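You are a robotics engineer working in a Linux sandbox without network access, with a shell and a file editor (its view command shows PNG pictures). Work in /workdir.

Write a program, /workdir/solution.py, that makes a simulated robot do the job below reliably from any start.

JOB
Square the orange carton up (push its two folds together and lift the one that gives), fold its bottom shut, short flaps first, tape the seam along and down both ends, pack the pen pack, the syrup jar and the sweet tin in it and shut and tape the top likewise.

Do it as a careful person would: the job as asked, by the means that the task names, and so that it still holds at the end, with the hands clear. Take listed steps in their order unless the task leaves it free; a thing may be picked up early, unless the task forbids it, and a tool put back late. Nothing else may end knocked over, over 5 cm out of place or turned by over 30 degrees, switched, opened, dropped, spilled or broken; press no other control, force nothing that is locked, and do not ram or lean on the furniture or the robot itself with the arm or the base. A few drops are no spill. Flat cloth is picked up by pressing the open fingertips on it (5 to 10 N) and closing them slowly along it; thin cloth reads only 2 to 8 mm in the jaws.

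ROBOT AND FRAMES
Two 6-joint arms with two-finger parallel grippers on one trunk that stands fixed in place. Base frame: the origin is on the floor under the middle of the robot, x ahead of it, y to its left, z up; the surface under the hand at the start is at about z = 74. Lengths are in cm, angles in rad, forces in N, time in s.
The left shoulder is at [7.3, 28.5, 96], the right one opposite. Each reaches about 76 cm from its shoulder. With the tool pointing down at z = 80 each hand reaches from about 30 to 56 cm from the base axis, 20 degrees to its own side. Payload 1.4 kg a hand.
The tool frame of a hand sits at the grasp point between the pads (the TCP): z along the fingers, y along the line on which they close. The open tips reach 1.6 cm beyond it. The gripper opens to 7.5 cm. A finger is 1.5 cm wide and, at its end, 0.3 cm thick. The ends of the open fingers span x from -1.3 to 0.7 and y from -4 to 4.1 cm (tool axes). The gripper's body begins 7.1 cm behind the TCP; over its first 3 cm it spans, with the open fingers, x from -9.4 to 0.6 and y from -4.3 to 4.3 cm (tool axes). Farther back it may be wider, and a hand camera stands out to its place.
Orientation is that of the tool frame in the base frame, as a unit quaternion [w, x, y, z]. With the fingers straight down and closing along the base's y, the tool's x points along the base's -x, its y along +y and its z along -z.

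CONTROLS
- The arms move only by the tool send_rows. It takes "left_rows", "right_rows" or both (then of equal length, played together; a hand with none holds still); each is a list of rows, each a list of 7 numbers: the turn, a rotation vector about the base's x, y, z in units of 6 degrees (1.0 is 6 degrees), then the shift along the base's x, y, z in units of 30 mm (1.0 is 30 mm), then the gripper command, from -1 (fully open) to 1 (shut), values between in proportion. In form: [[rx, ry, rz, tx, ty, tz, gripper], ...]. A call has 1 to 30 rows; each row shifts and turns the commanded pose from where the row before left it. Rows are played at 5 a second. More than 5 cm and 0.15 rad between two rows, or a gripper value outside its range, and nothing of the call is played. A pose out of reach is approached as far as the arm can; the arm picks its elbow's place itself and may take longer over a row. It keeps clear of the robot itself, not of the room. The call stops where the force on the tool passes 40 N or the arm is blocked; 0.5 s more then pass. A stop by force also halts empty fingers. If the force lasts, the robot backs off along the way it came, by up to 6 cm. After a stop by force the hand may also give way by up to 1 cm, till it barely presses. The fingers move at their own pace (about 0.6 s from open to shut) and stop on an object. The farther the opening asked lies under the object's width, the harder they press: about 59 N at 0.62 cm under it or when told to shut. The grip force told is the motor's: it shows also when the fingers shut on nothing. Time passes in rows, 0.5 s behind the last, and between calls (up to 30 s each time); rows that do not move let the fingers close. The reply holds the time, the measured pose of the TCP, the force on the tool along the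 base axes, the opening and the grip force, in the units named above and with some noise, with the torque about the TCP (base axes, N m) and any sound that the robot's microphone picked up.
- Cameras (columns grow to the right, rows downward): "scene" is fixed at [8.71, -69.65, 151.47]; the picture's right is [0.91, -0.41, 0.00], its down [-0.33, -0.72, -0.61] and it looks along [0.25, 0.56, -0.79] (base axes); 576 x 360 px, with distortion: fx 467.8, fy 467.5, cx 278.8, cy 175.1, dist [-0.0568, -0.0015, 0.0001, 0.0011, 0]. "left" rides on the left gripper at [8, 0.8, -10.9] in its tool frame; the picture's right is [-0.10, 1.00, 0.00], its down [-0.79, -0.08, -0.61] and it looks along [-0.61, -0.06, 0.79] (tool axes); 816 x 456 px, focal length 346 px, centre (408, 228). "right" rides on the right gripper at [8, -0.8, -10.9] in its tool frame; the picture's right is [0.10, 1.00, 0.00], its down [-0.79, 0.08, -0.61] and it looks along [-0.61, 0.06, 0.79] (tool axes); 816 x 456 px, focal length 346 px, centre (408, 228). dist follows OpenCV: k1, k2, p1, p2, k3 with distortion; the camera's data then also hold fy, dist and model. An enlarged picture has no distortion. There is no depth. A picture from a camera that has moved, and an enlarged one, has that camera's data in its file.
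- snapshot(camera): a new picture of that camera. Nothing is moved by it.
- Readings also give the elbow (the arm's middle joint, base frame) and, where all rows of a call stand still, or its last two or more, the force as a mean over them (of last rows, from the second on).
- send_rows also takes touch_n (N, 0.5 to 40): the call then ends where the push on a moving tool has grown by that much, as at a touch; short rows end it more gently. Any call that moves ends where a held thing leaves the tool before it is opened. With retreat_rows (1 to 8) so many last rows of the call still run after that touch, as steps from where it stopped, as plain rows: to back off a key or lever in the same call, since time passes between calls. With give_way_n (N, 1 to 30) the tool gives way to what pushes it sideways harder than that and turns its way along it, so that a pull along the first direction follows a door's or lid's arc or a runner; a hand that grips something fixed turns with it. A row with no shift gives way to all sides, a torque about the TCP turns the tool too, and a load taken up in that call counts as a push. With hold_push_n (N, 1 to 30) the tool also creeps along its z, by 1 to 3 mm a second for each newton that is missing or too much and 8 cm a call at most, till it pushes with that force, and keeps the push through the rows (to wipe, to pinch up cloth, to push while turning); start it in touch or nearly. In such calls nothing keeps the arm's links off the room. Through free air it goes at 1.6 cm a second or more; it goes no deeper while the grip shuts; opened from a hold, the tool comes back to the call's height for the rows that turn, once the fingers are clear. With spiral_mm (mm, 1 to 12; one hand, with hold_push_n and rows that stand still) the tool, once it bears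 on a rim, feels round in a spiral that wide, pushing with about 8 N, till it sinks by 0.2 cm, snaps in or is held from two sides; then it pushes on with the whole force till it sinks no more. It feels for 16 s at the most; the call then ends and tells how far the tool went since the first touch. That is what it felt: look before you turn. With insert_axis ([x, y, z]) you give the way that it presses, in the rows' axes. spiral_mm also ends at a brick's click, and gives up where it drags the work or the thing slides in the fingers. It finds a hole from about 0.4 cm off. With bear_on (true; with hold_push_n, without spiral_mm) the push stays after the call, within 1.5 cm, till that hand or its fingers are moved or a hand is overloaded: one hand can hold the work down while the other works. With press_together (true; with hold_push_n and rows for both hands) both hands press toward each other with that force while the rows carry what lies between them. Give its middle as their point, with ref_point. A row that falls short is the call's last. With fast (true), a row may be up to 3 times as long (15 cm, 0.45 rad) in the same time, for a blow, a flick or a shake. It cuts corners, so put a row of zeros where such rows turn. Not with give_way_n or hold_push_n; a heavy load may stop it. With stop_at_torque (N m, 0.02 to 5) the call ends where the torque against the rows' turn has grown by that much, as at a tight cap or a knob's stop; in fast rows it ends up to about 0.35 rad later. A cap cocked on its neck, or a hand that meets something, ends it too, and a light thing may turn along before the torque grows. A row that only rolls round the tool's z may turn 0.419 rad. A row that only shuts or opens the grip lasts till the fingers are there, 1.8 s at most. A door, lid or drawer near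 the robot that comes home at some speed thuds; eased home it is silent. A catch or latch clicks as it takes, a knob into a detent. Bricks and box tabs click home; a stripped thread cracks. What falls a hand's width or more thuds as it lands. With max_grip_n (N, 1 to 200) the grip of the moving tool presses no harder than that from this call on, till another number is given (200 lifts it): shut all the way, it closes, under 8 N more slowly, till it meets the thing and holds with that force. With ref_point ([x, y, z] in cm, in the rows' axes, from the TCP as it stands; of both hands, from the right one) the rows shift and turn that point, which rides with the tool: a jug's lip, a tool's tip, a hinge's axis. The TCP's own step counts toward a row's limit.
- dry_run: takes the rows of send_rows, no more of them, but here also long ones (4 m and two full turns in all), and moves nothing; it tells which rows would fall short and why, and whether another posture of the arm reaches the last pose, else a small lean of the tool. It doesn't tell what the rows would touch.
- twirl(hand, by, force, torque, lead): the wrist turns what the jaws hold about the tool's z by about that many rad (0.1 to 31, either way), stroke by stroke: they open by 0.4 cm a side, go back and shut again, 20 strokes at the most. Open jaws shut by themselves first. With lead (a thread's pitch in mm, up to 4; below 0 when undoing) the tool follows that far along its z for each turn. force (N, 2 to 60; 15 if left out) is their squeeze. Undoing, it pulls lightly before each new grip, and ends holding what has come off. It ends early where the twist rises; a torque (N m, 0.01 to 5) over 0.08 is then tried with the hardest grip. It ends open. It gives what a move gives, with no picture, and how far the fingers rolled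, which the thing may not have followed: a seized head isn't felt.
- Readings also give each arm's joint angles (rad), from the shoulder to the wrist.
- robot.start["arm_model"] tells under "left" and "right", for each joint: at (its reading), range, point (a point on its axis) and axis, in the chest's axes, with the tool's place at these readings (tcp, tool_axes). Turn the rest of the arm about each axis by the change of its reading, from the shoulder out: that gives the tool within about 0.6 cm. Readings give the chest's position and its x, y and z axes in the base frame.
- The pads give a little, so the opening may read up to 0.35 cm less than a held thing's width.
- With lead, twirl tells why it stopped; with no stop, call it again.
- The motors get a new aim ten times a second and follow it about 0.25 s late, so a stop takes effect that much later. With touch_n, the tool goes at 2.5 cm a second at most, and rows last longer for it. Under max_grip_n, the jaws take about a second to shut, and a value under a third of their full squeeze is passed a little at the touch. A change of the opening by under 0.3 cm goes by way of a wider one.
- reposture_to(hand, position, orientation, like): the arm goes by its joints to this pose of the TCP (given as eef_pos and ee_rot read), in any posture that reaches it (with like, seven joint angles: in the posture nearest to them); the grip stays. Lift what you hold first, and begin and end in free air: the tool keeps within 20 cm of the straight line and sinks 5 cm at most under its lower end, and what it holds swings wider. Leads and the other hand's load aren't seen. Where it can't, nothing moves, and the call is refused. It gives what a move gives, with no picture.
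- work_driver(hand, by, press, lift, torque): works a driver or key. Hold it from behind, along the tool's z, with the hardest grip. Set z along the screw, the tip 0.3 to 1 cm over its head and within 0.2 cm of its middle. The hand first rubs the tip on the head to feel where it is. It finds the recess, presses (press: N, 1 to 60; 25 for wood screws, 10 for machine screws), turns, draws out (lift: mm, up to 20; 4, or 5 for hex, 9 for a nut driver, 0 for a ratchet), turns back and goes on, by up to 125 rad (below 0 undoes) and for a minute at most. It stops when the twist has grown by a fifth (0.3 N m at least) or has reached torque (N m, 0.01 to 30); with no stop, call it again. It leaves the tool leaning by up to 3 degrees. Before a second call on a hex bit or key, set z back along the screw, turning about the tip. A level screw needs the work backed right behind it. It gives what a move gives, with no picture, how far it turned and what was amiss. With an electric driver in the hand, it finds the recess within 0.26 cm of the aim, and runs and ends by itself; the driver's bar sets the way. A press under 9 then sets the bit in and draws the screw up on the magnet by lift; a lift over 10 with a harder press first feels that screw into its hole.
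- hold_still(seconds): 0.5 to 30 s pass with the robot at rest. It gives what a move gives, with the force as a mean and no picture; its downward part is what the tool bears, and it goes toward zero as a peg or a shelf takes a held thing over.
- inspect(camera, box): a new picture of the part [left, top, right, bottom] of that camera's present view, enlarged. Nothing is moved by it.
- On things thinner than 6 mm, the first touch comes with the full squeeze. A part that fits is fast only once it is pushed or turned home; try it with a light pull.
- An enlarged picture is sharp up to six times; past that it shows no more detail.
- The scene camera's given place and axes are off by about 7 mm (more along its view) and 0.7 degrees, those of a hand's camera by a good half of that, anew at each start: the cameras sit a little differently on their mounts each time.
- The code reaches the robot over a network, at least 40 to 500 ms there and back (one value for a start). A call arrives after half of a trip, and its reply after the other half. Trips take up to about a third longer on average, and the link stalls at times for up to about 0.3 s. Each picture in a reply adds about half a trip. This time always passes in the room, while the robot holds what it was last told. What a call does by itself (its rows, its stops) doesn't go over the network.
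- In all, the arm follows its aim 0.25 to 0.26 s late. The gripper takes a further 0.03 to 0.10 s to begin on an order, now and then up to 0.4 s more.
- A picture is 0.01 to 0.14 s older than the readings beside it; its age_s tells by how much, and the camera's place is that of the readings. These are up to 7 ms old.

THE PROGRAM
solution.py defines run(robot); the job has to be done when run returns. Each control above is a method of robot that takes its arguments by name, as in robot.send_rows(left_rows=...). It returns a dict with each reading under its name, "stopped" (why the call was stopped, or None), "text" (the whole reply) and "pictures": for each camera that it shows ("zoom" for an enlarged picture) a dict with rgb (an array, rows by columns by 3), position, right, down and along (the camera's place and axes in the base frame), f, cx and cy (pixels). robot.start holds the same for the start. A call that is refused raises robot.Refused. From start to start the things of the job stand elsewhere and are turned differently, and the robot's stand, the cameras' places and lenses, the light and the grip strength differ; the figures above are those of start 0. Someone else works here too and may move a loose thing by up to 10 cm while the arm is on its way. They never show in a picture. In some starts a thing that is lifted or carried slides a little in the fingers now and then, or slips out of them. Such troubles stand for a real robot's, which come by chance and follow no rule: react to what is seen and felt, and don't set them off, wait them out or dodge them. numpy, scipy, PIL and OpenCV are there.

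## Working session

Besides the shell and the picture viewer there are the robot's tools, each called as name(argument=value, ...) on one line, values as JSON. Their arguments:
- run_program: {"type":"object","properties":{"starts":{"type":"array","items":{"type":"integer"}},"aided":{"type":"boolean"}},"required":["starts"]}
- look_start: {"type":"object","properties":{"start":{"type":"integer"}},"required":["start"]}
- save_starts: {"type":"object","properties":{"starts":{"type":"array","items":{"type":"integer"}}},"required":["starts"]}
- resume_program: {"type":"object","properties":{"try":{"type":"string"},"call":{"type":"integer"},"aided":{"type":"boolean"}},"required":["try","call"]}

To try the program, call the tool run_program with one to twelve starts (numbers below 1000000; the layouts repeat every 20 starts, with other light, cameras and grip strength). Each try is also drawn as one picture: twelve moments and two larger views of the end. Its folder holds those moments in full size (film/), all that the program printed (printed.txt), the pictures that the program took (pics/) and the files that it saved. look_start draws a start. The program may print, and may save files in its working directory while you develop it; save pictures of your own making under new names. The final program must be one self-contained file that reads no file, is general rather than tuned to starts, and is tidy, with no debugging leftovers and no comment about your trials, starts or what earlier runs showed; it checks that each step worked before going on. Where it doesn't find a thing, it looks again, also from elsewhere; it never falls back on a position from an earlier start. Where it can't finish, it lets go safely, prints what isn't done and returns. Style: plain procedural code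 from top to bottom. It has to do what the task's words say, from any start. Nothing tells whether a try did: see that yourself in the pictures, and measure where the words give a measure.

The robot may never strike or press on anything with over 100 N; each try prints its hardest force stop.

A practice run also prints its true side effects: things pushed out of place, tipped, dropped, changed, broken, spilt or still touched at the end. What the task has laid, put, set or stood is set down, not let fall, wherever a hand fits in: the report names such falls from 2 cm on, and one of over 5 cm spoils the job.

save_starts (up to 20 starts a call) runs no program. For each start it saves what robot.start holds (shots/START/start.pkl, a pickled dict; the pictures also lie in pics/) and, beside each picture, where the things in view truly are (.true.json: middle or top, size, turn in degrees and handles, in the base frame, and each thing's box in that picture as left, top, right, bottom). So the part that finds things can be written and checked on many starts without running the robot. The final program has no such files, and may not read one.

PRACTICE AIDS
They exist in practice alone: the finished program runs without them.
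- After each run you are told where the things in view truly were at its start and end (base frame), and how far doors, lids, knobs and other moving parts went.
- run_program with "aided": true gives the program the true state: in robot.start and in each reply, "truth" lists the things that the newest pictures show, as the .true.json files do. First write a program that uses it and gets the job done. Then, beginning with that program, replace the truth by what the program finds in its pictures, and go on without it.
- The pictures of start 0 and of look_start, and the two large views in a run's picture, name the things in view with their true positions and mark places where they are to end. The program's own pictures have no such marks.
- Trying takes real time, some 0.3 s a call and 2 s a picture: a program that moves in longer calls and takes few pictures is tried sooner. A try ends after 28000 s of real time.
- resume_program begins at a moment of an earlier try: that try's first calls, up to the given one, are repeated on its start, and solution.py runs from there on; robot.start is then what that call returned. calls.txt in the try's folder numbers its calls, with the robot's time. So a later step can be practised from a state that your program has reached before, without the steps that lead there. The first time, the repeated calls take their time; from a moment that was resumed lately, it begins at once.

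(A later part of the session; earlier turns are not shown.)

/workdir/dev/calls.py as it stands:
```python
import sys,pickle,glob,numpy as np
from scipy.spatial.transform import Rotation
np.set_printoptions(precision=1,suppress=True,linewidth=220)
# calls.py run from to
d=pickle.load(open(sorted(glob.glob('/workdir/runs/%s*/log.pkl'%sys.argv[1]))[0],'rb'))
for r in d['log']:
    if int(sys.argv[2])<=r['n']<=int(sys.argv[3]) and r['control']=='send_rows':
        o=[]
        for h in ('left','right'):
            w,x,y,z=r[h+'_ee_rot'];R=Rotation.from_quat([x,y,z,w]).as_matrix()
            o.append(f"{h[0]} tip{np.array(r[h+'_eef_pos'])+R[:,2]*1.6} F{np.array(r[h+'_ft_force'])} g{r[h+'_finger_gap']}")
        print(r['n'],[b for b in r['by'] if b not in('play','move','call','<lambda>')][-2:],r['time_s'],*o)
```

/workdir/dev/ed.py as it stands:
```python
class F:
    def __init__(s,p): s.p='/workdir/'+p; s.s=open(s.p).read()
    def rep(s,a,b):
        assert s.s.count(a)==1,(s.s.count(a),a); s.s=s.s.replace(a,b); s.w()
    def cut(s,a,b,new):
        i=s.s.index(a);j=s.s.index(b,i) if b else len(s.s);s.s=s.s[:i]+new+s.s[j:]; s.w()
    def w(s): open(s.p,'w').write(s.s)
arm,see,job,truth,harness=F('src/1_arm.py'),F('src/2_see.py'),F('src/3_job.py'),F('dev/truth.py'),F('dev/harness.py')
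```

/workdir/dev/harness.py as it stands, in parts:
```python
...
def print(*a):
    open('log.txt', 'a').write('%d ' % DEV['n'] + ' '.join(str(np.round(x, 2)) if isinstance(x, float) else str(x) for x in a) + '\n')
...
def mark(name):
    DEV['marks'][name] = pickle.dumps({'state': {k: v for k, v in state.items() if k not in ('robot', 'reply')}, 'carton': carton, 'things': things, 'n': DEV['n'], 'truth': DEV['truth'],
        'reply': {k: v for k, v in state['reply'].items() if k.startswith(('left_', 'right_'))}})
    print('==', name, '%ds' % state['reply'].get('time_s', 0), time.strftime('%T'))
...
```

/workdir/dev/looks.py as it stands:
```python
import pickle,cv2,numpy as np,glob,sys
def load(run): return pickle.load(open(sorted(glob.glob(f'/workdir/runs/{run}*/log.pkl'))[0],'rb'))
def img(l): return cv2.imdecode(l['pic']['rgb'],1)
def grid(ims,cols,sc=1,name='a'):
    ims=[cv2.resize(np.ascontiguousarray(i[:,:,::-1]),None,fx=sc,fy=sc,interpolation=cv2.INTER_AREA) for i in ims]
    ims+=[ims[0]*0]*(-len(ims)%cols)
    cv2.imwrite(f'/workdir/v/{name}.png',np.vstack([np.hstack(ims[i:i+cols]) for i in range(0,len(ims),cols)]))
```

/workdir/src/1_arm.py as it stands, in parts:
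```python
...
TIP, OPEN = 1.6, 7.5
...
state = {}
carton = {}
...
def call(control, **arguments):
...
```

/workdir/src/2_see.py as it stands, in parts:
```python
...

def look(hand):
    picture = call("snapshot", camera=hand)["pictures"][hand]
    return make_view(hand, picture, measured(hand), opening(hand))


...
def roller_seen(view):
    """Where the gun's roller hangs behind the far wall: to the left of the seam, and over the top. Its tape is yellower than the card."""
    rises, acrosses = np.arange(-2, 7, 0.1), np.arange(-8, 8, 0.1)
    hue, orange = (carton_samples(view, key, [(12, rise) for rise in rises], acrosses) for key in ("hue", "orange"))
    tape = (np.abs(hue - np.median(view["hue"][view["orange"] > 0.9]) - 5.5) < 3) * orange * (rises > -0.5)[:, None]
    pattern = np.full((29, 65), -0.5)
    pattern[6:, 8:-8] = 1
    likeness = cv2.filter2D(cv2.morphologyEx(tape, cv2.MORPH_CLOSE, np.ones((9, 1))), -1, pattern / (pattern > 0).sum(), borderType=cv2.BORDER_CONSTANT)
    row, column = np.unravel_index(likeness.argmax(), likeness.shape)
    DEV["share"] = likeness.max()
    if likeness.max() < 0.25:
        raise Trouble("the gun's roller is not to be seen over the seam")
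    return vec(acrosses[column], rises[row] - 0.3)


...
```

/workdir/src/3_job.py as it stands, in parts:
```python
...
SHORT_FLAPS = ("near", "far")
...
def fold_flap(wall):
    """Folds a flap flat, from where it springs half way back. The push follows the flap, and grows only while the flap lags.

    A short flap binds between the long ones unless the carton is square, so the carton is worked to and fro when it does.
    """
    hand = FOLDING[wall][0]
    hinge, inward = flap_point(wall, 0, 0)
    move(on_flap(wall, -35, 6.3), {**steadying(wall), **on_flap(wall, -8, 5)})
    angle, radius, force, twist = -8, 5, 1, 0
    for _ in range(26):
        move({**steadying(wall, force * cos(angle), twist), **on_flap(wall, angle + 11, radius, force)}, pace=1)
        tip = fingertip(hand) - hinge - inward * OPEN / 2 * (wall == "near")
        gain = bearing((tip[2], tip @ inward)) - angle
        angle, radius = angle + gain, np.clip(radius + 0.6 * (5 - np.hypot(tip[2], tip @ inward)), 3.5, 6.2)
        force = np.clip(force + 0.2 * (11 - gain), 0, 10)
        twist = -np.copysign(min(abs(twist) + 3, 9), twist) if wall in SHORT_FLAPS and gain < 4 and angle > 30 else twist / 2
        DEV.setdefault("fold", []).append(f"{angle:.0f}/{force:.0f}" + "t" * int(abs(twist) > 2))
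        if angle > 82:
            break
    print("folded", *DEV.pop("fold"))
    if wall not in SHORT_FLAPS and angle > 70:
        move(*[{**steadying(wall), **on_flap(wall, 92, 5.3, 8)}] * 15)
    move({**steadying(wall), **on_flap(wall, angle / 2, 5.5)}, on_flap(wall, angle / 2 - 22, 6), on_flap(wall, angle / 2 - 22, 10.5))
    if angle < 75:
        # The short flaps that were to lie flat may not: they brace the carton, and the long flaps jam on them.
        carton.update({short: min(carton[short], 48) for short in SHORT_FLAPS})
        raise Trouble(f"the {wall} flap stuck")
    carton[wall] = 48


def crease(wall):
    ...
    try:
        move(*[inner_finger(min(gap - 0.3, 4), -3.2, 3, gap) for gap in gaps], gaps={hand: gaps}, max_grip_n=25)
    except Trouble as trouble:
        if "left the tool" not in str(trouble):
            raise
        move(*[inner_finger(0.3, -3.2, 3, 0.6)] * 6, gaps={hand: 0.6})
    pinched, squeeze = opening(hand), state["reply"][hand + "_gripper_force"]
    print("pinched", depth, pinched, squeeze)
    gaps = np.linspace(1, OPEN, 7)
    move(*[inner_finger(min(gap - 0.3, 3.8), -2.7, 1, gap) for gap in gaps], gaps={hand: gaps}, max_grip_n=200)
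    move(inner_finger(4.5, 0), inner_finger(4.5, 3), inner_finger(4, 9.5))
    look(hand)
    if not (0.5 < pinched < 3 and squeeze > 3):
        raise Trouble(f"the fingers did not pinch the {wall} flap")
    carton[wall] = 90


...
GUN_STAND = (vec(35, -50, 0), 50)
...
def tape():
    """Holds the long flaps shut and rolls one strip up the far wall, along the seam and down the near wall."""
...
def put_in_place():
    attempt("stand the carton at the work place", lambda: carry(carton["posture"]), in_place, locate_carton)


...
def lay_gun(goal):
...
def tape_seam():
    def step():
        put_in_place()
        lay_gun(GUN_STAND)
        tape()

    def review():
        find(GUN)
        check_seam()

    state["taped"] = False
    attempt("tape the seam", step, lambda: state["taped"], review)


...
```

View /workdir/v/a.png

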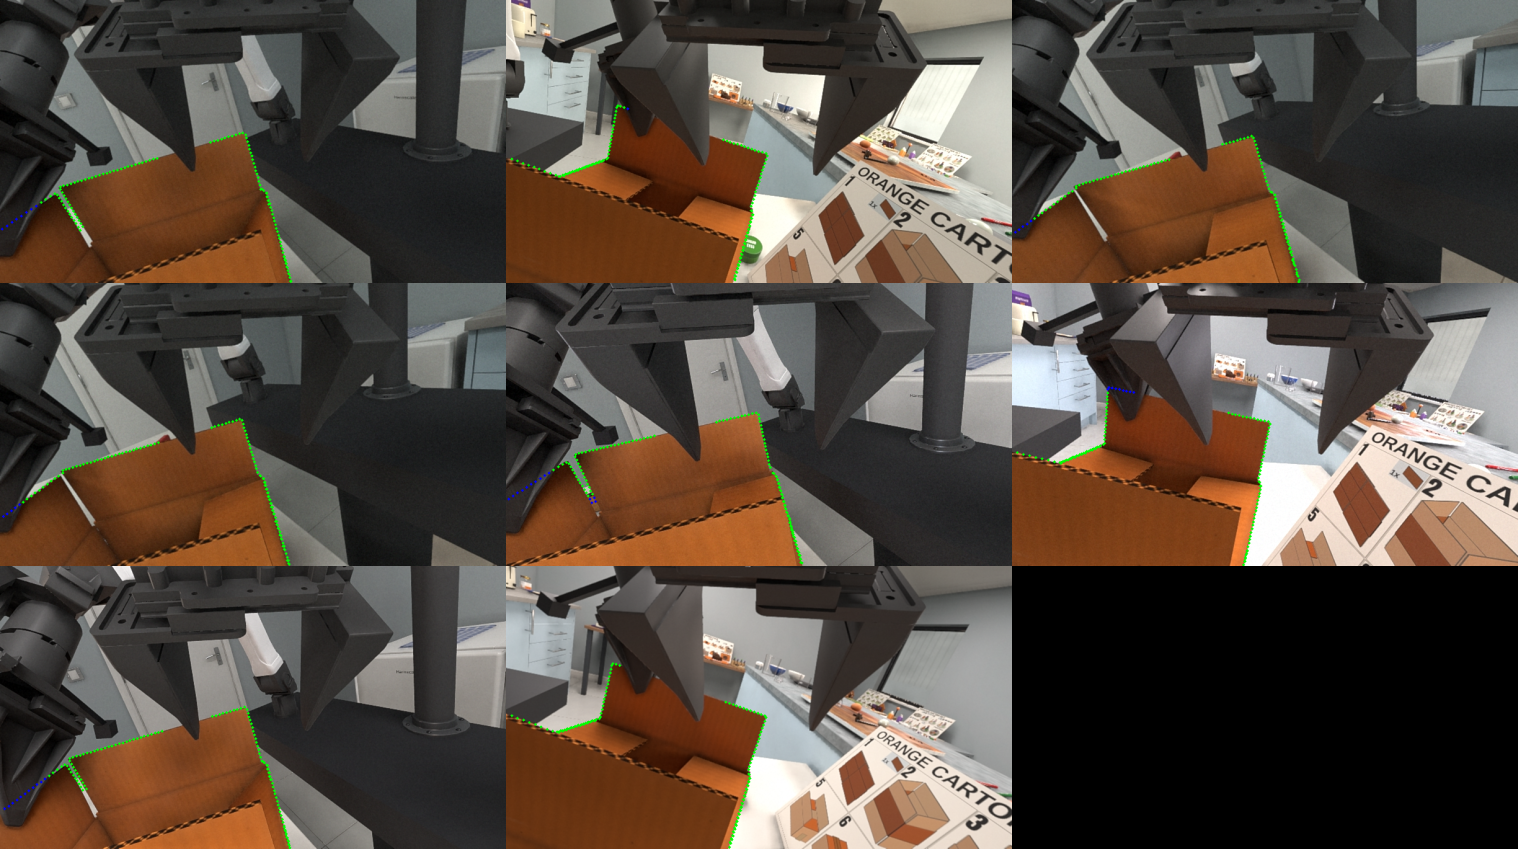

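```bash
cd /workdir && cat > /tmp/e.py <<'E'
from ed import *
job.rep('''        # The short flaps that were to lie flat may not: they brace the carton, and the long flaps jam on them.
        carton.update({short: min(carton[short], 48) for short in SHORT_FLAPS})
''','''        # The far flap folds only if the near one lies flat and braces the carton.
        carton["near"] *= wall != "far"
''')
job.rep('''    look(hand)
    if not (0.5''','''    if not (0.5''')
job.rep('''    gaps = np.linspace(1, OPEN, 7)
''','''    if pinched > 1.9:
        call("hold_still", seconds=10)
    gaps = np.linspace(1, OPEN, 7)
''')
job.rep('''state["taped"], review)''','''state["taped"], review, tries=7)''')
E
./py /tmp/e.py; echo "def experiment(): steps(0,11)" | ./mk
```

```text
(no output)
```

run_program(starts=[25,21,42,44,47,48], aided=true)

```text
start 25: the program ran to its end; ended at 793 s after 475 calls; force stops 0; side effects: none; picture: runs/076_start25/film.png
truly, at the start (base frame, cm): orange carton middle [48.9, -13.7, 74.2], turned -81.0 degrees; pen pack middle [61.1, 6.4, 75.1], turned -178.0 degrees; orange carton inside top [44.0, -14.5, 81.8], turned -81.0 degrees; syrup jar middle [50.7, 20.3, 75.9], turned 130.0 degrees; sweet tin middle [47.5, 2.7, 75.4], turned -25.0 degrees; orange carton left bottom flap middle [39.6, -12.2, 74.8], turned to 0.0 degrees (shut 90.0, open 0.0); orange carton front bottom flap middle [39.7, -15.2, 74.2], turned to 0.0 degrees (shut 90.0, open 0.0); orange carton back bottom flap middle [42.1, -30.0, 75.1], turned to 0.0 degrees (shut 90.0, open 0.0); orange carton left wall middle [48.5, -10.7, 74.8], turned to 2.0 degrees (shut 90.0, open 0.0); orange carton back wall middle [51.3, -28.5, 75.1], turned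 to 178.0 degrees (shut 90.0, open 0.0); orange carton left top flap middle [57.3, -9.3, 74.8], turned to 0.0 degrees (shut 90.0, open 0.0); orange carton front top flap middle [58.2, -12.2, 74.2], turned to 0.0 degrees (shut 90.0, open 0.0); orange carton back top flap middle [60.6, -27.0, 75.1], turned to 0.0 degrees (shut 90.0, open 0.0)
truly, at the end (base frame, cm): orange carton middle [42.9, 8.6, 87.1], turned 155.0 degrees; pen pack middle [39.5, 20.1, 75.1], turned -179.0 degrees; syrup jar middle [50.7, 20.3, 75.9], turned 130.0 degrees; sweet tin middle [57.3, 16.3, 75.4], turned -7.0 degrees; orange carton front bottom flap middle [41.7, 5.9, 95.1], turned to 50.8 degrees (shut 90.0, open 0.0); orange carton back bottom flap middle [35.9, -4.9, 96.5], turned to 1.5 degrees (shut 90.0, open 0.0); orange carton right bottom flap middle [33.1, 4.6, 91.8], turned to 98.5 degrees (shut 90.0, open 0.0); orange carton left bottom flap middle [45.7, -1.0, 92.1], turned to 93.2 degrees (shut 90.0, open 0.0); orange carton right wall middle [29.7, 6.3, 87.1], turned to 87.4 degrees (shut 90.0, open 0.0); orange carton front top flap middle [42.9, 8.6, 77.8], turned to 0.4 degrees (shut 90.0, open 0.0); orange carton back wall middle [35.9, -5.0, 87.1], turned to 92.6 degrees (shut 90.0, open 0.0); orange carton left wall middle [49.1, -2.7, 87.1], turned to 87.4 degrees (shut 90.0, open 0.0); orange carton right top flap middle [29.7, 6.3, 78.2], turned to 0.1 degrees (shut 90.0, open 0.0)
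truly, parts that move: orange carton left bottom flap turns from 90 (shut) to 0 (open) degrees: 0 at the start, -6.4 to 172 on the way, 93.2 at the end; orange carton front bottom flap turns from 90 (shut) to 0 (open) degrees: 0 at the start, -10.2 to 90.4 on the way, 50.8 at the end; orange carton back bottom flap turns from 90 (shut) to 0 (open) degrees: 0 at the start, -1.6 to 11.4 on the way, 1.5 at the end; orange carton left wall turns from 90 (shut) to 0 (open) degrees: 2 at the start, 2 to 126.6 on the way, 87.4 at the end; orange carton back wall turns from 90 (shut) to 0 (open) degrees: 178 at the start, 53.4 to 178 on the way, 92.6 at the end; orange carton left top flap turns from 90 (shut) to 0 (open) degrees: 0 at the start, 0 to 0 on the way, 0 at the end; orange carton front top flap turns from 90 (shut) to 0 (open) degrees: 0 at the start, -0.6 to 10.1 on the way, 0.4 at the end; orange carton back top flap turns from 90 (shut) to 0 (open) degrees: 0 at the start, -0.8 to 1.8 on the way, -0.2 at the end

start 21: the program ran to its end; ended at 1010 s after 555 calls; force stops 0; side effects: none; picture: runs/076_start21/film.png
truly, at the start (base frame, cm): orange carton middle [40.6, -15.3, 74.2], turned -101.0 degrees; pen pack middle [53.8, 8.3, 75.1], turned -105.0 degrees; orange carton inside top [35.7, -14.3, 81.8], turned -101.0 degrees; syrup jar middle [54.1, 28.2, 75.9], turned 59.0 degrees; sweet tin middle [42.8, 4.9, 75.4], turned -177.0 degrees; orange carton left bottom flap middle [32.3, -10.6, 74.8], turned to 0.0 degrees (shut 90.0, open 0.0); orange carton left wall middle [41.1, -12.3, 74.8], turned to 2.0 degrees (shut 90.0, open 0.0); orange carton front bottom flap middle [31.4, -13.5, 74.2], turned to 0.0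 degrees (shut 90.0, open 0.0); orange carton back bottom flap middle [28.5, -28.2, 75.1], turned to 0.0 degrees (shut 90.0, open 0.0); orange carton back wall middle [37.8, -30.0, 75.1], turned to 178.0 degrees (shut 90.0, open 0.0); orange carton left top flap middle [50.0, -14.0, 74.8], turned to 0.0 degrees (shut 90.0, open 0.0); orange carton front top flap middle [49.8, -17.0, 74.2], turned to 0.0 degrees (shut 90.0, open 0.0); orange carton right bottom flap middle [28.4, -31.3, 74.4], turned to -0.0 degrees (shut 90.0, open 0.0); orange carton right wall middle [37.2, -33.0, 74.4], turned to 2.0 degrees (shut 90.0, open 0.0); orange carton back top flap middle [47.0, -31.7, 75.1], turned to 0.0 degrees (shut 90.0, open 0.0); orange carton right top flap middle [46.0, -34.6, 74.4], turned to -0.0 degrees (shut 90.0, open 0.0)
truly, at the end (base frame, cm): orange carton middle [42.5, 7.3, 87.1], turned 152.0 degrees; orange carton inside top [38.9, 0.6, 92.1], turned 152.0 degrees; syrup jar middle [54.1, 28.2, 75.9], turned 59.0 degrees; sweet tin middle [58.2, 20.8, 75.4], turned -159.0 degrees; orange carton right bottom flap middle [32.4, 3.8, 92.3], turned to 90.4 degrees (shut 90.0, open 0.0); orange carton right wall middle [29.1, 5.7, 87.1], turned to 87.4 degrees (shut 90.0, open 0.0); orange carton front bottom flap middle [40.7, 4.0, 92.7], turned to 90.3 degrees (shut 90.0, open 0.0); orange carton back bottom flap middle [36.5, -2.5, 92.7], turned to 90.2 degrees (shut 90.0, open 0.0); orange carton right top flap middle [29.2, 5.8, 78.2], turned to 0.1 degrees (shut 90.0, open 0.0); orange carton back wall middle [34.7, -5.9, 87.1], turned to 92.6 degrees (shut 90.0, open 0.0); orange carton front top flap middle [42.5, 7.3, 77.8], turned to 0.4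 degrees (shut 90.0, open 0.0); orange carton back top flap middle [34.7, -5.8, 77.8], turned to 1.7 degrees (shut 90.0, open 0.0); red tape gun middle [48.5, -32.3, 78.9], turned 131.0 degrees; orange carton left top flap middle [48.0, -4.3, 78.2], turned to 0.0 degrees (shut 90.0, open 0.0)
truly, parts that move: orange carton left bottom flap turns from 90 (shut) to 0 (open) degrees: 0 at the start, 0 to 171.5 on the way, 91.5 at the end; orange carton left wall turns from 90 (shut) to 0 (open) degrees: 2 at the start, 2 to 129.1 on the way, 87.4 at the end; orange carton front bottom flap turns from 90 (shut) to 0 (open) degrees: 0 at the start, -7.5 to 90.4 on the way, 90.3 at the end; orange carton back bottom flap turns from 90 (shut) to 0 (open) degrees: 0 at the start, -6.1 to 90.3 on the way, 90.2 at the end; orange carton back wall turns from 90 (shut) to 0 (open) degrees: 178 at the start, 50.9 to 178 on the way, 92.6 at the end; orange carton left top flap turns from 90 (shut) to 0 (open) degrees: 0 at the start, 0 to 0 on the way, 0 at the end; orange carton front top flap turns from 90 (shut) to 0 (open) degrees: 0 at the start, 0 to 4.8 on the way, 0.4 at the end; orange carton right bottom flap turns from 90 (shut) to 0 (open) degrees: -0 at the start, -0 to 172 on the way, 90.4 at the end

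start 42: the program ran to its end; ended at 1180 s after 565 calls; force stops 0; side effects: none; picture: runs/076_start42/film.png
truly, at the start (base frame, cm): orange carton middle [39.9, -13.6, 74.2], turned -76.0 degrees; pen pack middle [55.5, 26.1, 75.1], turned -68.0 degrees; orange carton inside top [35.1, -14.8, 81.8], turned -76.0 degrees; syrup jar middle [37.2, 24.3, 75.9], turned -122.0 degrees; sweet tin middle [40.6, 6.5, 75.4], turned -42.0 degrees; orange carton left bottom flap middle [30.5, -12.8, 74.8], turned to 0.0 degrees (shut 90.0, open 0.0); orange carton front bottom flap middle [30.8, -15.8, 74.2], turned to 0.0 degrees (shut 90.0, open 0.0); orange carton left wall middle [39.2, -10.7, 74.8], turned to 2.0 degrees (shut 90.0, open 0.0); orange carton back bottom flap middle [34.4, -30.4, 75.1], turned to 0.0 degrees (shut 90.0, open 0.0); orange carton left top flap middle [47.9, -8.5, 74.8], turned to 0.0 degrees (shut 90.0, open 0.0); orange carton front top flap middle [49.0, -11.4, 74.2], turned to 0.0 degrees (shut 90.0, open 0.0); orange carton back wall middle [43.5, -28.1, 75.1], turned to 178.0 degrees (shut 90.0, open 0.0); orange carton right bottom flap middle [35.5, -33.2, 74.4], turned to -0.0 degrees (shut 90.0, open 0.0); orange carton right wall middle [44.2, -31.1, 74.4], turned to 2.0 degrees (shut 90.0, open 0.0); orange carton back top flap middle [52.6, -25.9, 75.1], turned to 0.0 degrees (shut 90.0, open 0.0); orange carton right top flap middle [53.0, -28.9, 74.4], turned to -0.0 degrees (shut 90.0, open 0.0)
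truly, at the end (base frame, cm): orange carton middle [43.5, 8.0, 79.7], turned -27.0 degrees; red tape gun middle [44.6, -57.1, 76.9], turned 29.0 degrees; orange carton left top flap middle [33.8, 4.2, 84.8], turned to 91.6 degrees (shut 90.0, open 0.0); orange carton left wall middle [30.4, 6.0, 79.7], turned to 90.4 degrees (shut 90.0, open 0.0); orange carton front top flap middle [41.8, 4.6, 85.3], turned to 89.7 degrees (shut 90.0, open 0.0); orange carton back top flap middle [38.1, -2.3, 85.3], turned to 90.3 degrees (shut 90.0, open 0.0); orange carton back wall middle [36.4, -5.7, 79.7], turned to 89.6 degrees (shut 90.0, open 0.0); orange carton back bottom flap middle [38.1, -2.3, 74.2], turned to 90.0 degrees (shut 90.0, open 0.0); orange carton right wall middle [49.5, -3.7, 79.7], turned to 90.4 degrees (shut 90.0, open 0.0)
truly, parts that move: orange carton left bottom flap turns from 90 (shut) to 0 (open) degrees: 0 at the start, 0 to 172 on the way, 89.7 at the end; orange carton front bottom flap turns from 90 (shut) to 0 (open) degrees: 0 at the start, -6.4 to 90.4 on the way, 90 at the end; orange carton left wall turns from 90 (shut) to 0 (open) degrees: 2 at the start, 2 to 131.2 on the way, 90.4 at the end; orange carton back bottom flap turns from 90 (shut) to 0 (open) degrees: 0 at the start, -4.9 to 90.5 on the way, 90 at the end; orange carton left top flap turns from 90 (shut) to 0 (open) degrees: 0 at the start, -1.7 to 172 on the way, 91.6 at the end; orange carton front top flap turns from 90 (shut) to 0 (open) degrees: 0 at the start, -5.9 to 90.3 on the way, 89.7 at the end; orange carton back wall turns from 90 (shut) to 0 (open) degrees: 178 at the start, 48.8 to 178 on the way, 89.6 at the end; orange carton right bottom flap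 turns from 90 (shut) to 0 (open) degrees: -0 at the start, -0 to 172 on the way, 89.7 at the end

start 44: the program ran to its end; ended at 1501 s after 739 calls; force stops 0; side effects: none; picture: runs/076_start44/film.png
truly, at the start (base frame, cm): pen pack middle [37.7, 11.9, 75.1], turned -137.0 degrees; orange carton inside top [34.1, -8.8, 81.8], turned -95.0 degrees; syrup jar middle [63.6, 18.1, 75.9], turned -62.0 degrees; sweet tin middle [55.0, 23.4, 75.4], turned 67.0 degrees; orange carton front bottom flap middle [29.7, -8.5, 74.2], turned to 0.0 degrees (shut 90.0, open 0.0); orange carton left bottom flap middle [30.3, -5.5, 74.8], turned to 0.0 degrees (shut 90.0, open 0.0); orange carton back bottom flap middle [28.4, -23.4, 75.1], turned to 0.0 degrees (shut 90.0, open 0.0); orange carton left wall middle [39.3, -6.2, 74.8], turned to 2.0 degrees (shut 90.0, open 0.0); orange carton back wall middle [37.8, -24.2, 75.1], turned to 178.0 degrees (shut 90.0, open 0.0); orange carton right bottom flap middle [28.6, -26.4, 74.4], turned to -0.0 degrees (shut 90.0, open 0.0); orange carton right wall middle [37.5, -27.2, 74.4], turned to 2.0 degrees (shut 90.0, open 0.0); orange carton left top flap middle [48.2, -7.0, 74.8], turned to 0.0 degrees (shut 90.0, open 0.0); orange carton front top flap middle [48.4, -10.0, 74.2], turned to 0.0 degrees (shut 90.0, open 0.0); orange carton back top flap middle [47.1, -25.0, 75.1], turned to 0.0 degrees (shut 90.0, open 0.0); orange carton right top flap middle [46.5, -27.9, 74.4], turned to -0.0 degrees (shut 90.0, open 0.0); leaflet middle [70.4, -11.5, 87.3], turned -79.0 degrees
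truly, at the end (base frame, cm): orange carton middle [44.8, 9.3, 79.7], turned -24.0 degrees; red tape gun middle [47.0, -52.8, 76.9], turned 23.0 degrees; orange carton left top flap middle [35.8, 5.0, 84.7], turned to 93.5 degrees (shut 90.0, open 0.0); orange carton left wall middle [32.2, 6.4, 79.7], turned to 87.4 degrees (shut 90.0, open 0.0); orange carton front top flap middle [43.3, 5.8, 85.3], turned to 90.3 degrees (shut 90.0, open 0.0); orange carton back top flap middle [40.8, -1.6, 85.3], turned to 90.3 degrees (shut 90.0, open 0.0); orange carton right top flap middle [48.3, -0.8, 84.5], turned to 95.5 degrees (shut 90.0, open 0.0); orange carton back wall middle [39.2, -5.0, 79.7], turned to 92.6 degrees (shut 90.0, open 0.0); orange carton back bottom flap middle [40.8, -1.6, 74.2], turned to 90.0 degrees (shut 90.0, open 0.0); orange carton right wall middle [51.8, -2.2, 79.7], turned to 87.4 degrees (shut 90.0, open 0.0)
truly, parts that move: orange carton front bottom flap turns from 90 (shut) to 0 (open) degrees: 0 at the start, -8.7 to 90.4 on the way, 90 at the end; orange carton left bottom flap turns from 90 (shut) to 0 (open) degrees: 0 at the start, -3.4 to 172 on the way, 89.7 at the end; orange carton back bottom flap turns from 90 (shut) to 0 (open) degrees: 0 at the start, -4.7 to 90.4 on the way, 90 at the end; orange carton left wall turns from 90 (shut) to 0 (open) degrees: 2 at the start, 2 to 134.5 on the way, 87.4 at the end; orange carton back wall turns from 90 (shut) to 0 (open) degrees: 178 at the start, 45.5 to 178 on the way, 92.6 at the end; orange carton right bottom flap turns from 90 (shut) to 0 (open) degrees: -0 at the start, -0 to 172 on the way, 89.7 at the end; orange carton right wall turns from 90 (shut) to 0 (open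) degrees: 2 at the start, 2 to 134.5 on the way, 87.4 at the end; orange carton left top flap turns from 90 (shut) to 0 (open) degrees: 0 at the start, -15.6 to 172 on the way, 93.5 at the end

start 47: the program ran to its end; ended at 144 s after 101 calls; force stops 0; side effects: none; picture: runs/076_start47/film.png
truly, at the start (base frame, cm): pen pack middle [39.1, -0.4, 75.1], turned -37.0 degrees; orange carton inside top [23.8, -23.8, 81.8], turned -70.0 degrees; syrup jar middle [26.9, 6.9, 75.9], turned 147.0 degrees; sweet tin middle [53.7, 8.9, 75.4], turned 131.0 degrees; orange carton left wall middle [27.5, -19.3, 74.8], turned to 2.0 degrees (shut 90.0, open 0.0); orange carton back wall middle [33.6, -36.2, 75.1], turned to 178.0 degrees (shut 90.0, open 0.0); orange carton front bottom flap middle [19.7, -25.4, 74.2], turned to 0.0 degrees (shut 90.0, open 0.0); orange carton left bottom flap middle [19.0, -22.4, 74.8], turned to 0.0 degrees (shut 90.0, open 0.0); orange carton back bottom flap middle [24.8, -39.4, 75.1], turned to 0.0 degrees (shut 90.0, open 0.0); orange carton front top flap middle [37.3, -18.9, 74.2], turned to 0.0 degrees (shut 90.0, open 0.0); orange carton left top flap middle [35.9, -16.2, 74.8], turned to 0.0 degrees (shut 90.0, open 0.0); orange carton back top flap middle [42.4, -33.0, 75.1], turned to 0.0 degrees (shut 90.0, open 0.0); leaflet middle [63.9, -21.9, 87.3], turned -97.0 degrees
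truly, at the end (base frame, cm): orange carton middle [28.5, -22.1, 74.2], turned -70.0 degrees; pen pack middle [42.3, 20.9, 75.1], turned 0.0 degrees; orange carton inside top [23.8, -23.8, 81.8], turned -70.0 degrees; syrup jar middle [30.1, 21.0, 75.9], turned 176.0 degrees; sweet tin middle [57.1, 21.2, 75.4], turned 145.0 degrees; orange carton left wall middle [27.5, -19.3, 74.8], turned to 2.0 degrees (shut 90.0, open 0.0); orange carton back wall middle [33.6, -36.2, 75.1], turned to 178.0 degrees (shut 90.0, open 0.0); orange carton left top flap middle [35.9, -16.2, 74.8], turned to 0.0 degrees (shut 90.0, open 0.0); orange carton front top flap middle [37.3, -18.9, 74.2], turned to 0.0 degrees (shut 90.0, open 0.0); orange carton back top flap middle [42.4, -33.0, 75.1], turned to 0.0 degrees (shut 90.0, open 0.0); orange carton back bottom flap middle [24.8, -39.4, 75.1], turned to 0.0 degrees (shut 90.0, open 0.0); orange carton left bottom flap middle [19.0, -22.4, 74.8], turned to 0.0 degrees (shut 90.0, open 0.0); orange carton front bottom flap middle [19.7, -25.4, 74.2], turned to 0.0 degrees (shut 90.0, open 0.0); red tape gun middle [43.0, -65.8, 76.9], turned -16.0 degrees; leaflet middle [63.9, -21.9, 87.3], turned -97.0 degrees
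truly, parts that move: orange carton left wall turns from 90 (shut) to 0 (open) degrees: 2 at the start, 2 to 2 on the way, 2 at the end; orange carton back wall turns from 90 (shut) to 0 (open) degrees: 178 at the start, 178 to 178 on the way, 178 at the end; orange carton front bottom flap turns from 90 (shut) to 0 (open) degrees: 0 at the start, 0 to 0 on the way, 0 at the end; orange carton left bottom flap turns from 90 (shut) to 0 (open) degrees: 0 at the start, 0 to 0 on the way, 0 at the end; orange carton back bottom flap turns from 90 (shut) to 0 (open) degrees: 0 at the start, 0 to 0 on the way, 0 at the end; orange carton front top flap turns from 90 (shut) to 0 (open) degrees: 0 at the start, 0 to 0 on the way, 0 at the end; orange carton left top flap turns from 90 (shut) to 0 (open) degrees: 0 at the start, 0 to 0 on the way, 0 at the end; orange carton back top flap turns from 90 (shut) to 0 (open) degrees: 0 at the start, 0 to 0 on the way, 0 at the end

start 48: the program ran to its end; ended at 1064 s after 505 calls; force stops 0; side effects: none; picture: runs/076_start48/film.png
truly, at the start (base frame, cm): orange carton middle [34.1, -14.9, 74.2], turned -88.0 degrees; pen pack middle [54.5, 5.7, 75.1], turned 153.0 degrees; orange carton inside top [29.1, -15.0, 81.8], turned -88.0 degrees; syrup jar middle [36.6, 4.8, 75.9], turned -26.0 degrees; sweet tin middle [33.8, 13.0, 75.4], turned 158.0 degrees; orange carton back wall middle [34.5, -29.9, 75.1], turned to 178.0 degrees (shut 90.0, open 0.0); orange carton left wall middle [34.0, -11.9, 74.8], turned to 2.0 degrees (shut 90.0, open 0.0); orange carton back bottom flap middle [25.1, -30.1, 75.1], turned to 0.0 degrees (shut 90.0, open 0.0); orange carton front bottom flap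 middle [24.7, -15.1, 74.2], turned to 0.0 degrees (shut 90.0, open 0.0); orange carton left bottom flap middle [25.0, -12.1, 74.8], turned to 0.0 degrees (shut 90.0, open 0.0); orange carton back top flap middle [43.9, -29.6, 75.1], turned to 0.0 degrees (shut 90.0, open 0.0); orange carton front top flap middle [43.4, -14.6, 74.2], turned to 0.0 degrees (shut 90.0, open 0.0); orange carton left top flap middle [43.0, -11.6, 74.8], turned to 0.0 degrees (shut 90.0, open 0.0); leaflet middle [69.0, -25.8, 87.3], turned -81.0 degrees; red tape gun middle [36.9, -58.1, 76.9], turned 19.0 degrees
truly, at the end (base frame, cm): orange carton middle [43.5, 7.0, 79.7], turned -29.0 degrees; red tape gun middle [37.4, -48.5, 76.7], turned 177.0 degrees; orange carton left top flap middle [34.1, 3.6, 84.8], turned to 92.0 degrees (shut 90.0, open 0.0); orange carton front top flap middle [41.6, 3.6, 85.3], turned to 90.2 degrees (shut 90.0, open 0.0); orange carton left wall middle [30.7, 5.3, 79.7], turned to 87.4 degrees (shut 90.0, open 0.0); orange carton back top flap middle [38.5, -3.4, 85.3], turned to 90.1 degrees (shut 90.0, open 0.0); orange carton right top flap middle [46.0, -3.4, 84.8], turned to 92.4 degrees (shut 90.0, open 0.0); orange carton back wall middle [36.6, -6.8, 79.7], turned to 92.6 degrees (shut 90.0, open 0.0); orange carton right wall middle [49.4, -5.1, 79.7], turned to 87.4 degrees (shut 90.0, open 0.0)
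truly, parts that move: orange carton back wall turns from 90 (shut) to 0 (open) degrees: 178 at the start, 50.9 to 178 on the way, 92.6 at the end; orange carton left wall turns from 90 (shut) to 0 (open) degrees: 2 at the start, 2 to 129.1 on the way, 87.4 at the end; orange carton back bottom flap turns from 90 (shut) to 0 (open) degrees: 0 at the start, 0 to 90.4 on the way, 90 at the end; orange carton front bottom flap turns from 90 (shut) to 0 (open) degrees: 0 at the start, -6.8 to 90.4 on the way, 90 at the end; orange carton left bottom flap turns from 90 (shut) to 0 (open) degrees: 0 at the start, 0 to 172 on the way, 89.7 at the end; orange carton back top flap turns from 90 (shut) to 0 (open) degrees: 0 at the start, -0.9 to 90.4 on the way, 90.1 at the end; orange carton front top flap turns from 90 (shut) to 0 (open) degrees: 0 at the start, -5.6 to 90.4 on the way, 90.2 at the end; orange carton left top flap turns from 90 (shut) to 0 (open) degrees: 0 at the start, -1.6 to 172 on the way, 92 at the end
```

```bash
cd /workdir && ./lg 076 'Trouble|yellower|pinched' | sed 's/yellower//g; s/pinched/p/g'
```

```text
#### 076_start21
#0@0|#1@5|#2@25|#3@53|#4@61|92 p 3.02 0.86 16.1|121 p 2.69 1.34 7.0|#5@167|231 T: tape seam: stopped in row 2 (right hand): held thing left tool|251  6676777776 6666766677 787 666|305 T: move tape gun: tape gun is not where it was seen.|379 T: move tape gun: tape gun is not where it was seen.|453 T: move tape gun: tape gun is not where it was seen.|527 T: move tape gun: tape gun is not where it was seen.|555 EXC Defeat(the tape gun cannot be found) [experiment:1572, steps:1549, tape_seam:1427, attempt:1360, step:1419, lay_gun:1413, attempt:1360, step:1410, shift:827, take:760, find:673]|
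#### 076_start25
#0@0|#1@9|#2@29|#3@57|#4@65|88 p 2.15 0.66 17.5|129 T: fold flaps: far flap stuck.|163 p 3.37 0.78 8.2|204 T: fold flaps: far flap stuck.|238 p 3.23 0.85 8.2|279 T: fold flaps: far flap stuck.|306 p 3.33 0.75 11.6|347 T: fold flaps: far flap stuck.|381 p 3.36 0.75 6.7|418 p 2.93 1.04 23.3|475 T: fold flaps: right flap stuck.|475 EXC Defeat(several tries to fold flaps failed) [experiment:1572, steps:1549, fold_flaps:1400, attempt:1366]|
#### 076_start42
#0@0|#1@5|#2@15|#3@43|#4@51|96 p 2.7 0.69 37.9|124 p 2.76 1.05 23.8|#5@170|237 T: tape seam: row 15 (row 15: arm cant take that pose from this posture; short by 0.5 cm and 0.017 rad).|253  7777777778 6777788997 877 666|#6@253|#7@261|#8@269|#9@317|342 p 2.11 0.63 23.3|371 p 2.64 1.24 24.2|#10@425|476 T: tape seam: row 12 (row 12: arm cant take that pose from this posture; short by 0.9 cm and 0.017 rad).|492  7777777777 7777788999 877 666|554  7777777777 7777788999 888 666|#11@554|#end@565|
#### 076_start44
#0@0|#1@9|#2@33|#3@61|#4@69|95 T: fold flaps: row 2 (row 2: arm would meet other arm; short by 0.6 cm and 0.017 rad).|127 T: fold flaps: row 2 (row 2: arm would meet other arm; short by 0.5 cm and 0.017 rad).|157 p 3.22 0.97 21.8|194 p 2.9 1.13 20.4|#5@242|314  7767666466 4322359999 877 556|#6@314|#7@322|#8@330|362 T: pack pen pack: pen pack did not get down to cartons floor.|397 T: pack pen pack: stopped in row 7 (left hand): arm was blocked (forearm on something outside)|#9@453|470 T: fold flaps: row 1 (row 1: arm would meet other arm; short by 0.5 cm and 0.017 rad).|502 T: fold flaps: row 1 (row 1: arm would meet other arm; short by 0.6 cm and 0.017 rad).|527 T: fold flaps: row 1 (row 1: arm would meet other arm; short by 0.6 cm and 0.017 rad).|552 T: fold flaps: row 1 (row 1: arm would meet other arm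; short by 0.5 cm and 0.017 rad).|581 p 3.09 0.95 23.2|611 p 2.72 1.4 23.7|#10@669|728  6776666666 4311379999 777 666|#11@728|#end@739|
#### 076_start47
#0@0|#1@11|#2@43|48 T: slide flat carton into place: row 5 (row 5: arm would meet robots body; short by 0.9 cm and 0.0 rad).|62 T: slide flat carton into place: row 4 (row 4: arm would meet robots body; short by 0.9 cm and 0.0 rad).|76 T: slide flat carton into place: row 4 (row 4: arm would meet robots body; short by 0.8 cm and 0.0 rad).|90 T: slide flat carton into place: row 4 (row 4: arm would meet robots body; short by 0.9 cm and 0.0 rad).|101 T: slide flat carton into place: row 4 (row 4: arm would meet robots body; short by 0.4 cm and 0.0 rad).|101 EXC Defeat(several tries to slide flat carton into place failed) [experiment:1572, steps:1549, erect:1383, attempt:1360, square:1379, attempt:1366]|
#### 076_start48
#0@0|#1@7|#2@37|#3@65|#4@73|96 p 2.95 0.72 11.7|125 p 2.92 1.33 22.9|#5@178|272  7666666655 7777777668 677 777|#6@272|#7@280|#8@288|#9@330|361 p 2.45 0.69 5.3|390 p 2.87 1.46 22.0|#10@438|488 T: tape seam: stopped in row 21 (right hand): held thing left tool|505 EXC Defeat(the tape gun cannot be found) [experiment:1572, steps:1549, tape_seam:1427, attempt:1357, review:1423, find:673]|
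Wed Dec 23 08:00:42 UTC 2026
```

```bash
cd /workdir && ./py dev/calls.py 076_start21 229 232 | sed 's/ l tip.*r tip/ /';  ./py dev/calls.py 076_start48 486 489| sed 's/ l tip.*r tip/ /'; ./py dev/calls.py 076_start42 236 237| sed 's/ l tip.*r tip/ /'; ./lg 076_start21 'gun|!|roller|far wall|top|near end' 195 275;  ./lg 076_start48 'gun|!|roller|far wall|top|near end' 200 505; python3 - <<'E'
import sys;sys.path.insert(0,'/workdir/dev')
from looks import *
ims=[]
for r,ns in(('076_start21',(252,270)),('076_start48',(490,506))):
    L=[l for l in load(r)['looks'] if ns[0]<=l['n']<=ns[1] and l['hand']=='right'];ims+=[img(l)[::-1,::-1] for l in L[:3]];print(L[-1]['truth']['tape gun'])
grid(ims,3,.6)
E
```

```text
229 ['tape', 'travel'] 450.2 [ 23.3   8.8 120.1] F[-1.  -1.  -5.8] g2.18
230 ['lower', 'travel'] 457.5 [ 43.  -30.8 110.2] F[-2.8  0.5 -1.8] g1.43
231 ['lower', 'travel'] 458.6 [ 43.3 -30.9 110.3] F[ 0.4 -0.2  0.7] g0.0
232 ['let_go', 'set_fingers'] 460.0 [ 43.3 -30.9 110.3] F[ 1.  -0.9 -0.5] g0.0
486 ['tape', 'travel'] 1023.7 [ 24.1  10.7 111.8] F[-0.4 -0.8 -4.4] g2.18
487 ['lower', 'travel'] 1031.5 [ 38.3 -18.6 114.2] F[-1.6  0.1 -7.3] g2.18
488 ['lower', 'travel'] 1036.7 [ 43.9 -37.2  95.4] F[ 3.7 -1.7  0. ] g0.0
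489 ['let_go', 'set_fingers'] 1038.3 [ 43.9 -37.2  95.4] F[ 0.3 -0.6 -1.2] g0.0
236 ['tape', 'travel'] 484.9 [ 24.8   9.8 119.4] F[-0.2 -1.5 -6. ] g2.18
237 ['lower', 'travel'] 492.0 [ 11.7 -11.1 124.2] F[-0.9 -0.2  1.8] g2.18
#### 076_start21
195 roller -0.84 1.05 0.895457|202 far wall 0 3 [-1.6 0.7 0. ]|220 top end -10 11 [-1.6 0.6 -0. ]|226 near end 14 [0.1 -0.4 -0. ] 0|227 ! [end_strip, move, move, play] {heard: snap}|230 ! [travel, move, move, play] {heard: thud}|231 ! [travel, move, move, play] {stopped: stopped in row 2 (right hand): held thing left tool|231 T: tape seam: stopped in row 2 (right hand): held thing left tool|238 gun NOT .39 |240 gun NOT .68 |242 gun NOT .35 |244 gun NOT .44 |246 gun 52,-24,-160 .70 E11.3|253 gun NOT .00 |255 gun NOT .41 |257 gun NOT .74 |259 gun NOT .35 |261 gun NOT .41 |263 gun 52,-24,-161 .74 E11.1|265 gun NOT .00 |267 gun NOT .43 |269 gun NOT .72 |271 gun NOT .33 |273 gun NOT .41 |275 gun 52,-24,-160 .74 E11.2|
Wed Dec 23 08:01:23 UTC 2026
#### 076_start48
206 roller -0.47 0.93 0.87954247|233 far wall 0 2 [-2.5 0.5 0. ]|253 top end -12 11 [-2.5 1. -1. ]|259 near end 14 [-1.7 -0.4 -1. ] 0|260 ! [end_strip, move, move, play] {heard: snap}|#6@272|#7@280|#8@288|#9@330|#10@438|440 gun 35,-50,52 .81 E0.4|443 grip tape gun 2.18|451 roller -0.08 0.93 0.8772876|458 far wall 0 3 [-2.2 0.3 0. ]|477 top end -11 12 [-2.2 1.1 -0.9]|483 ! [roll, move, move, play] {heard: rip, snap, rip}|483 near end 16 [-1.4 0.1 -0.9] 1|484 ! [end_strip, move, move, play] {heard: snap}|488 ! [travel, move, move, play] {stopped: stopped in row 21 (right hand): held thing left tool|488 T: tape seam: stopped in row 21 (right hand): held thing left tool|495 gun NOT .08 |497 gun NOT .07 |499 gun NOT .06 |501 gun NOT .09 |503 gun NOT .07 |505 gun NOT .06 |505 EXC Defeat(the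 tape gun cannot be found) [experiment:1572, steps:1549, tape_seam:1427, attempt:1357, review:1423, find:673]|
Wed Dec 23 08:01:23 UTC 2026
{'name': 'red tape gun', 'centre': [48.9, -32.0, 78.9], 'size': [30.7, 12.5, 5.8], 'yaw': 129.0, 'tilt': 90, 'foot_top_z': [67.6, 90.3], 'handles': [[54.8, -39.2, 77.2]]}
{'name': 'red tape gun', 'centre': [37.4, -48.5, 76.7], 'size': [30.7, 12.5, 5.8], 'yaw': 177.0, 'tilt': 176, 'foot_top_z': [72.7, 80.8], 'handles': [[46.6, -50.7, 76.1]]}
```

View /workdir/v/a.png

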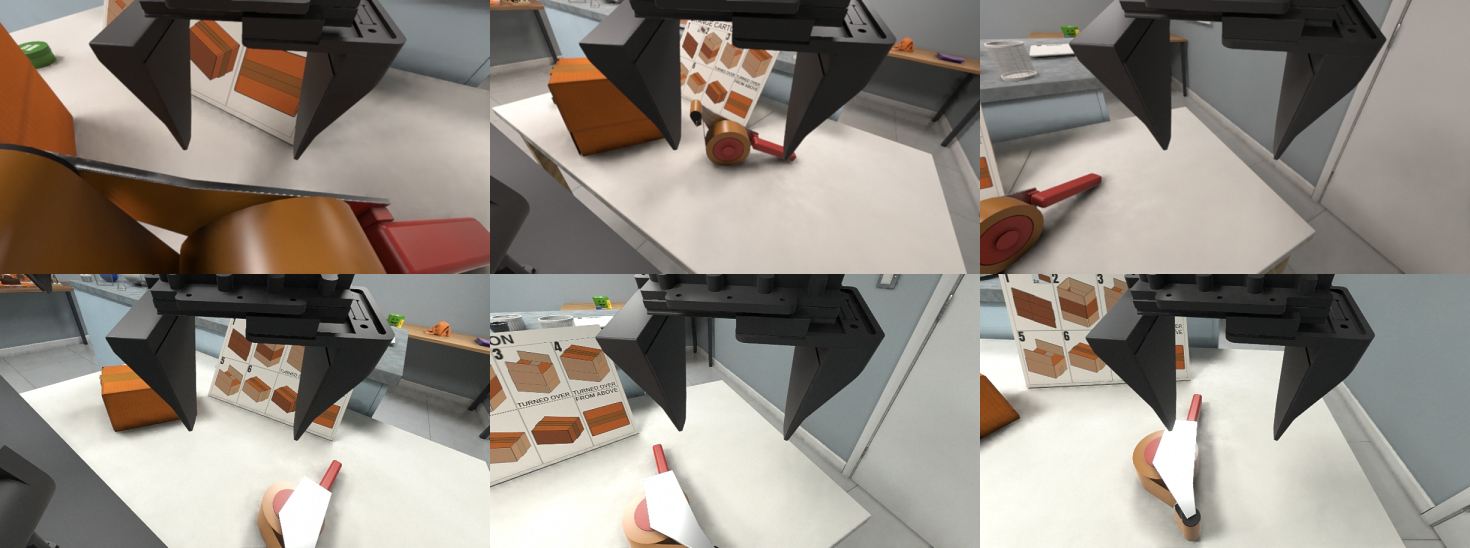

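```bash
cd /workdir && cat > /tmp/x.py <<'E'
def experiment():
    global play
    p=play
    def play(paths,**o):
        by=[f.name for f in traceback.extract_stack()]
        if 'right' not in paths or not len(state['load']['right']) or 'tape' not in by: return p(paths,**o)
        if 'lower' in by:
            for k in range(0,len(paths['right']),10): p({h:v[k:k+10] for h,v in paths.items()},**o); look('right')
        else:
            p(paths,**o)
            if 'roll' not in by: look('right')
    put_in_place(); lay_gun(GUN_STAND); mark('tape'); tape()
E
./mk 076_start21 5 < /tmp/x.py
```

```text
resume at call 167
```

resume_program(try="076_start21", call=167, aided=true)

```text
start 21: the program ran to its end; ended at 488 s after 90 calls; force stops 0; side effects: none; picture: runs/077_start21/film.png
truly, at the start (base frame, cm): orange carton middle [40.6, -15.3, 74.2], turned -101.0 degrees; pen pack middle [53.8, 8.3, 75.1], turned -105.0 degrees; orange carton inside top [35.7, -14.3, 81.8], turned -101.0 degrees; syrup jar middle [54.1, 28.2, 75.9], turned 59.0 degrees; sweet tin middle [42.8, 4.9, 75.4], turned -177.0 degrees; orange carton left bottom flap middle [32.3, -10.6, 74.8], turned to 0.0 degrees (shut 90.0, open 0.0); orange carton left wall middle [41.1, -12.3, 74.8], turned to 2.0 degrees (shut 90.0, open 0.0); orange carton front bottom flap middle [31.4, -13.5, 74.2], turned to 0.0 degrees (shut 90.0, open 0.0); orange carton back bottom flap middle [28.5, -28.2, 75.1], turned to 0.0 degrees (shut 90.0, open 0.0); orange carton back wall middle [37.8, -30.0, 75.1], turned to 178.0 degrees (shut 90.0, open 0.0); orange carton left top flap middle [50.0, -14.0, 74.8], turned to 0.0 degrees (shut 90.0, open 0.0); orange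 carton front top flap middle [49.8, -17.0, 74.2], turned to 0.0 degrees (shut 90.0, open 0.0); orange carton right bottom flap middle [28.4, -31.3, 74.4], turned to -0.0 degrees (shut 90.0, open 0.0); orange carton right wall middle [37.2, -33.0, 74.4], turned to 2.0 degrees (shut 90.0, open 0.0); orange carton back top flap middle [47.0, -31.7, 75.1], turned to 0.0 degrees (shut 90.0, open 0.0); orange carton right top flap middle [46.0, -34.6, 74.4], turned to -0.0 degrees (shut 90.0, open 0.0)
truly, at the end (base frame, cm): orange carton middle [42.4, 7.3, 87.1], turned 152.0 degrees; pen pack middle [40.4, 28.7, 75.1], turned 3.0 degrees; orange carton inside top [38.8, 0.6, 92.1], turned 152.0 degrees; syrup jar middle [54.1, 28.2, 75.9], turned 59.0 degrees; sweet tin middle [58.2, 20.8, 75.4], turned -159.0 degrees; orange carton left wall middle [47.9, -4.4, 87.1], turned to 87.4 degrees (shut 90.0, open 0.0); orange carton left bottom flap middle [44.6, -2.4, 92.2], turned to 91.5 degrees (shut 90.0, open 0.0); orange carton left top flap middle [47.9, -4.4, 78.2], turned to 0.0 degrees (shut 90.0, open 0.0); orange carton back wall middle [34.6, -5.9, 87.1], turned to 92.6 degrees (shut 90.0, open 0.0); orange carton back bottom flap middle [36.4, -2.5, 92.7], turned to 90.2 degrees (shut 90.0, open 0.0); orange carton back top flap middle [34.6, -5.8, 77.8], turned to 1.9 degrees (shut 90.0, open 0.0); orange carton front bottom flap middle [40.6, 4.0, 92.7], turned to 90.3 degrees (shut 90.0, open 0.0); orange carton right bottom flap middle [32.4, 3.8, 92.3], turned to 90.3 degrees (shut 90.0, open 0.0); orange carton right wall middle [29.1, 5.8, 87.1], turned to 87.4 degrees (shut 90.0, open 0.0); leaflet middle [73.5, -6.6, 87.3], turned -98.0 degrees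; orange carton front top flap middle [42.4, 7.3, 77.8], turned to 0.1 degrees (shut 90.0, open 0.0)
truly, parts that move: orange carton left bottom flap turns from 90 (shut) to 0 (open) degrees: 0 at the start, 0 to 171.5 on the way, 91.5 at the end; orange carton left wall turns from 90 (shut) to 0 (open) degrees: 2 at the start, 2 to 129.1 on the way, 87.4 at the end; orange carton front bottom flap turns from 90 (shut) to 0 (open) degrees: 0 at the start, -7.5 to 90.4 on the way, 90.3 at the end; orange carton back bottom flap turns from 90 (shut) to 0 (open) degrees: 0 at the start, -6.1 to 90.3 on the way, 90.2 at the end; orange carton back wall turns from 90 (shut) to 0 (open) degrees: 178 at the start, 50.9 to 178 on the way, 92.6 at the end; orange carton left top flap turns from 90 (shut) to 0 (open) degrees: 0 at the start, 0 to 0 on the way, 0 at the end; orange carton front top flap turns from 90 (shut) to 0 (open) degrees: 0 at the start, 0 to 4.8 on the way, 0.1 at the end; orange carton right bottom flap turns from 90 (shut) to 0 (open) degrees: -0 at the start, -0 to 172 on the way, 90.3 at the end
```

```bash
cd /workdir && ./lg 077 'Trouble|!'; python3 - <<'E'
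import sys;sys.path.insert(0,'/workdir/dev')
from looks import *
L=[l for l in load('077')['looks'] if l['kind']=='play'];print([l['n'] for l in L])
grid([img(l)[0:360,330:490] for l in L],10,.8)
E
```

```text
#### 077_start21
#tape@180|235 ! [move, move, play, play] {heard: snap}|
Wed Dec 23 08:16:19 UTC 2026
[192, 194, 196, 200, 208, 219, 229, 236, 240, 242, 244, 246, 248, 250]
```

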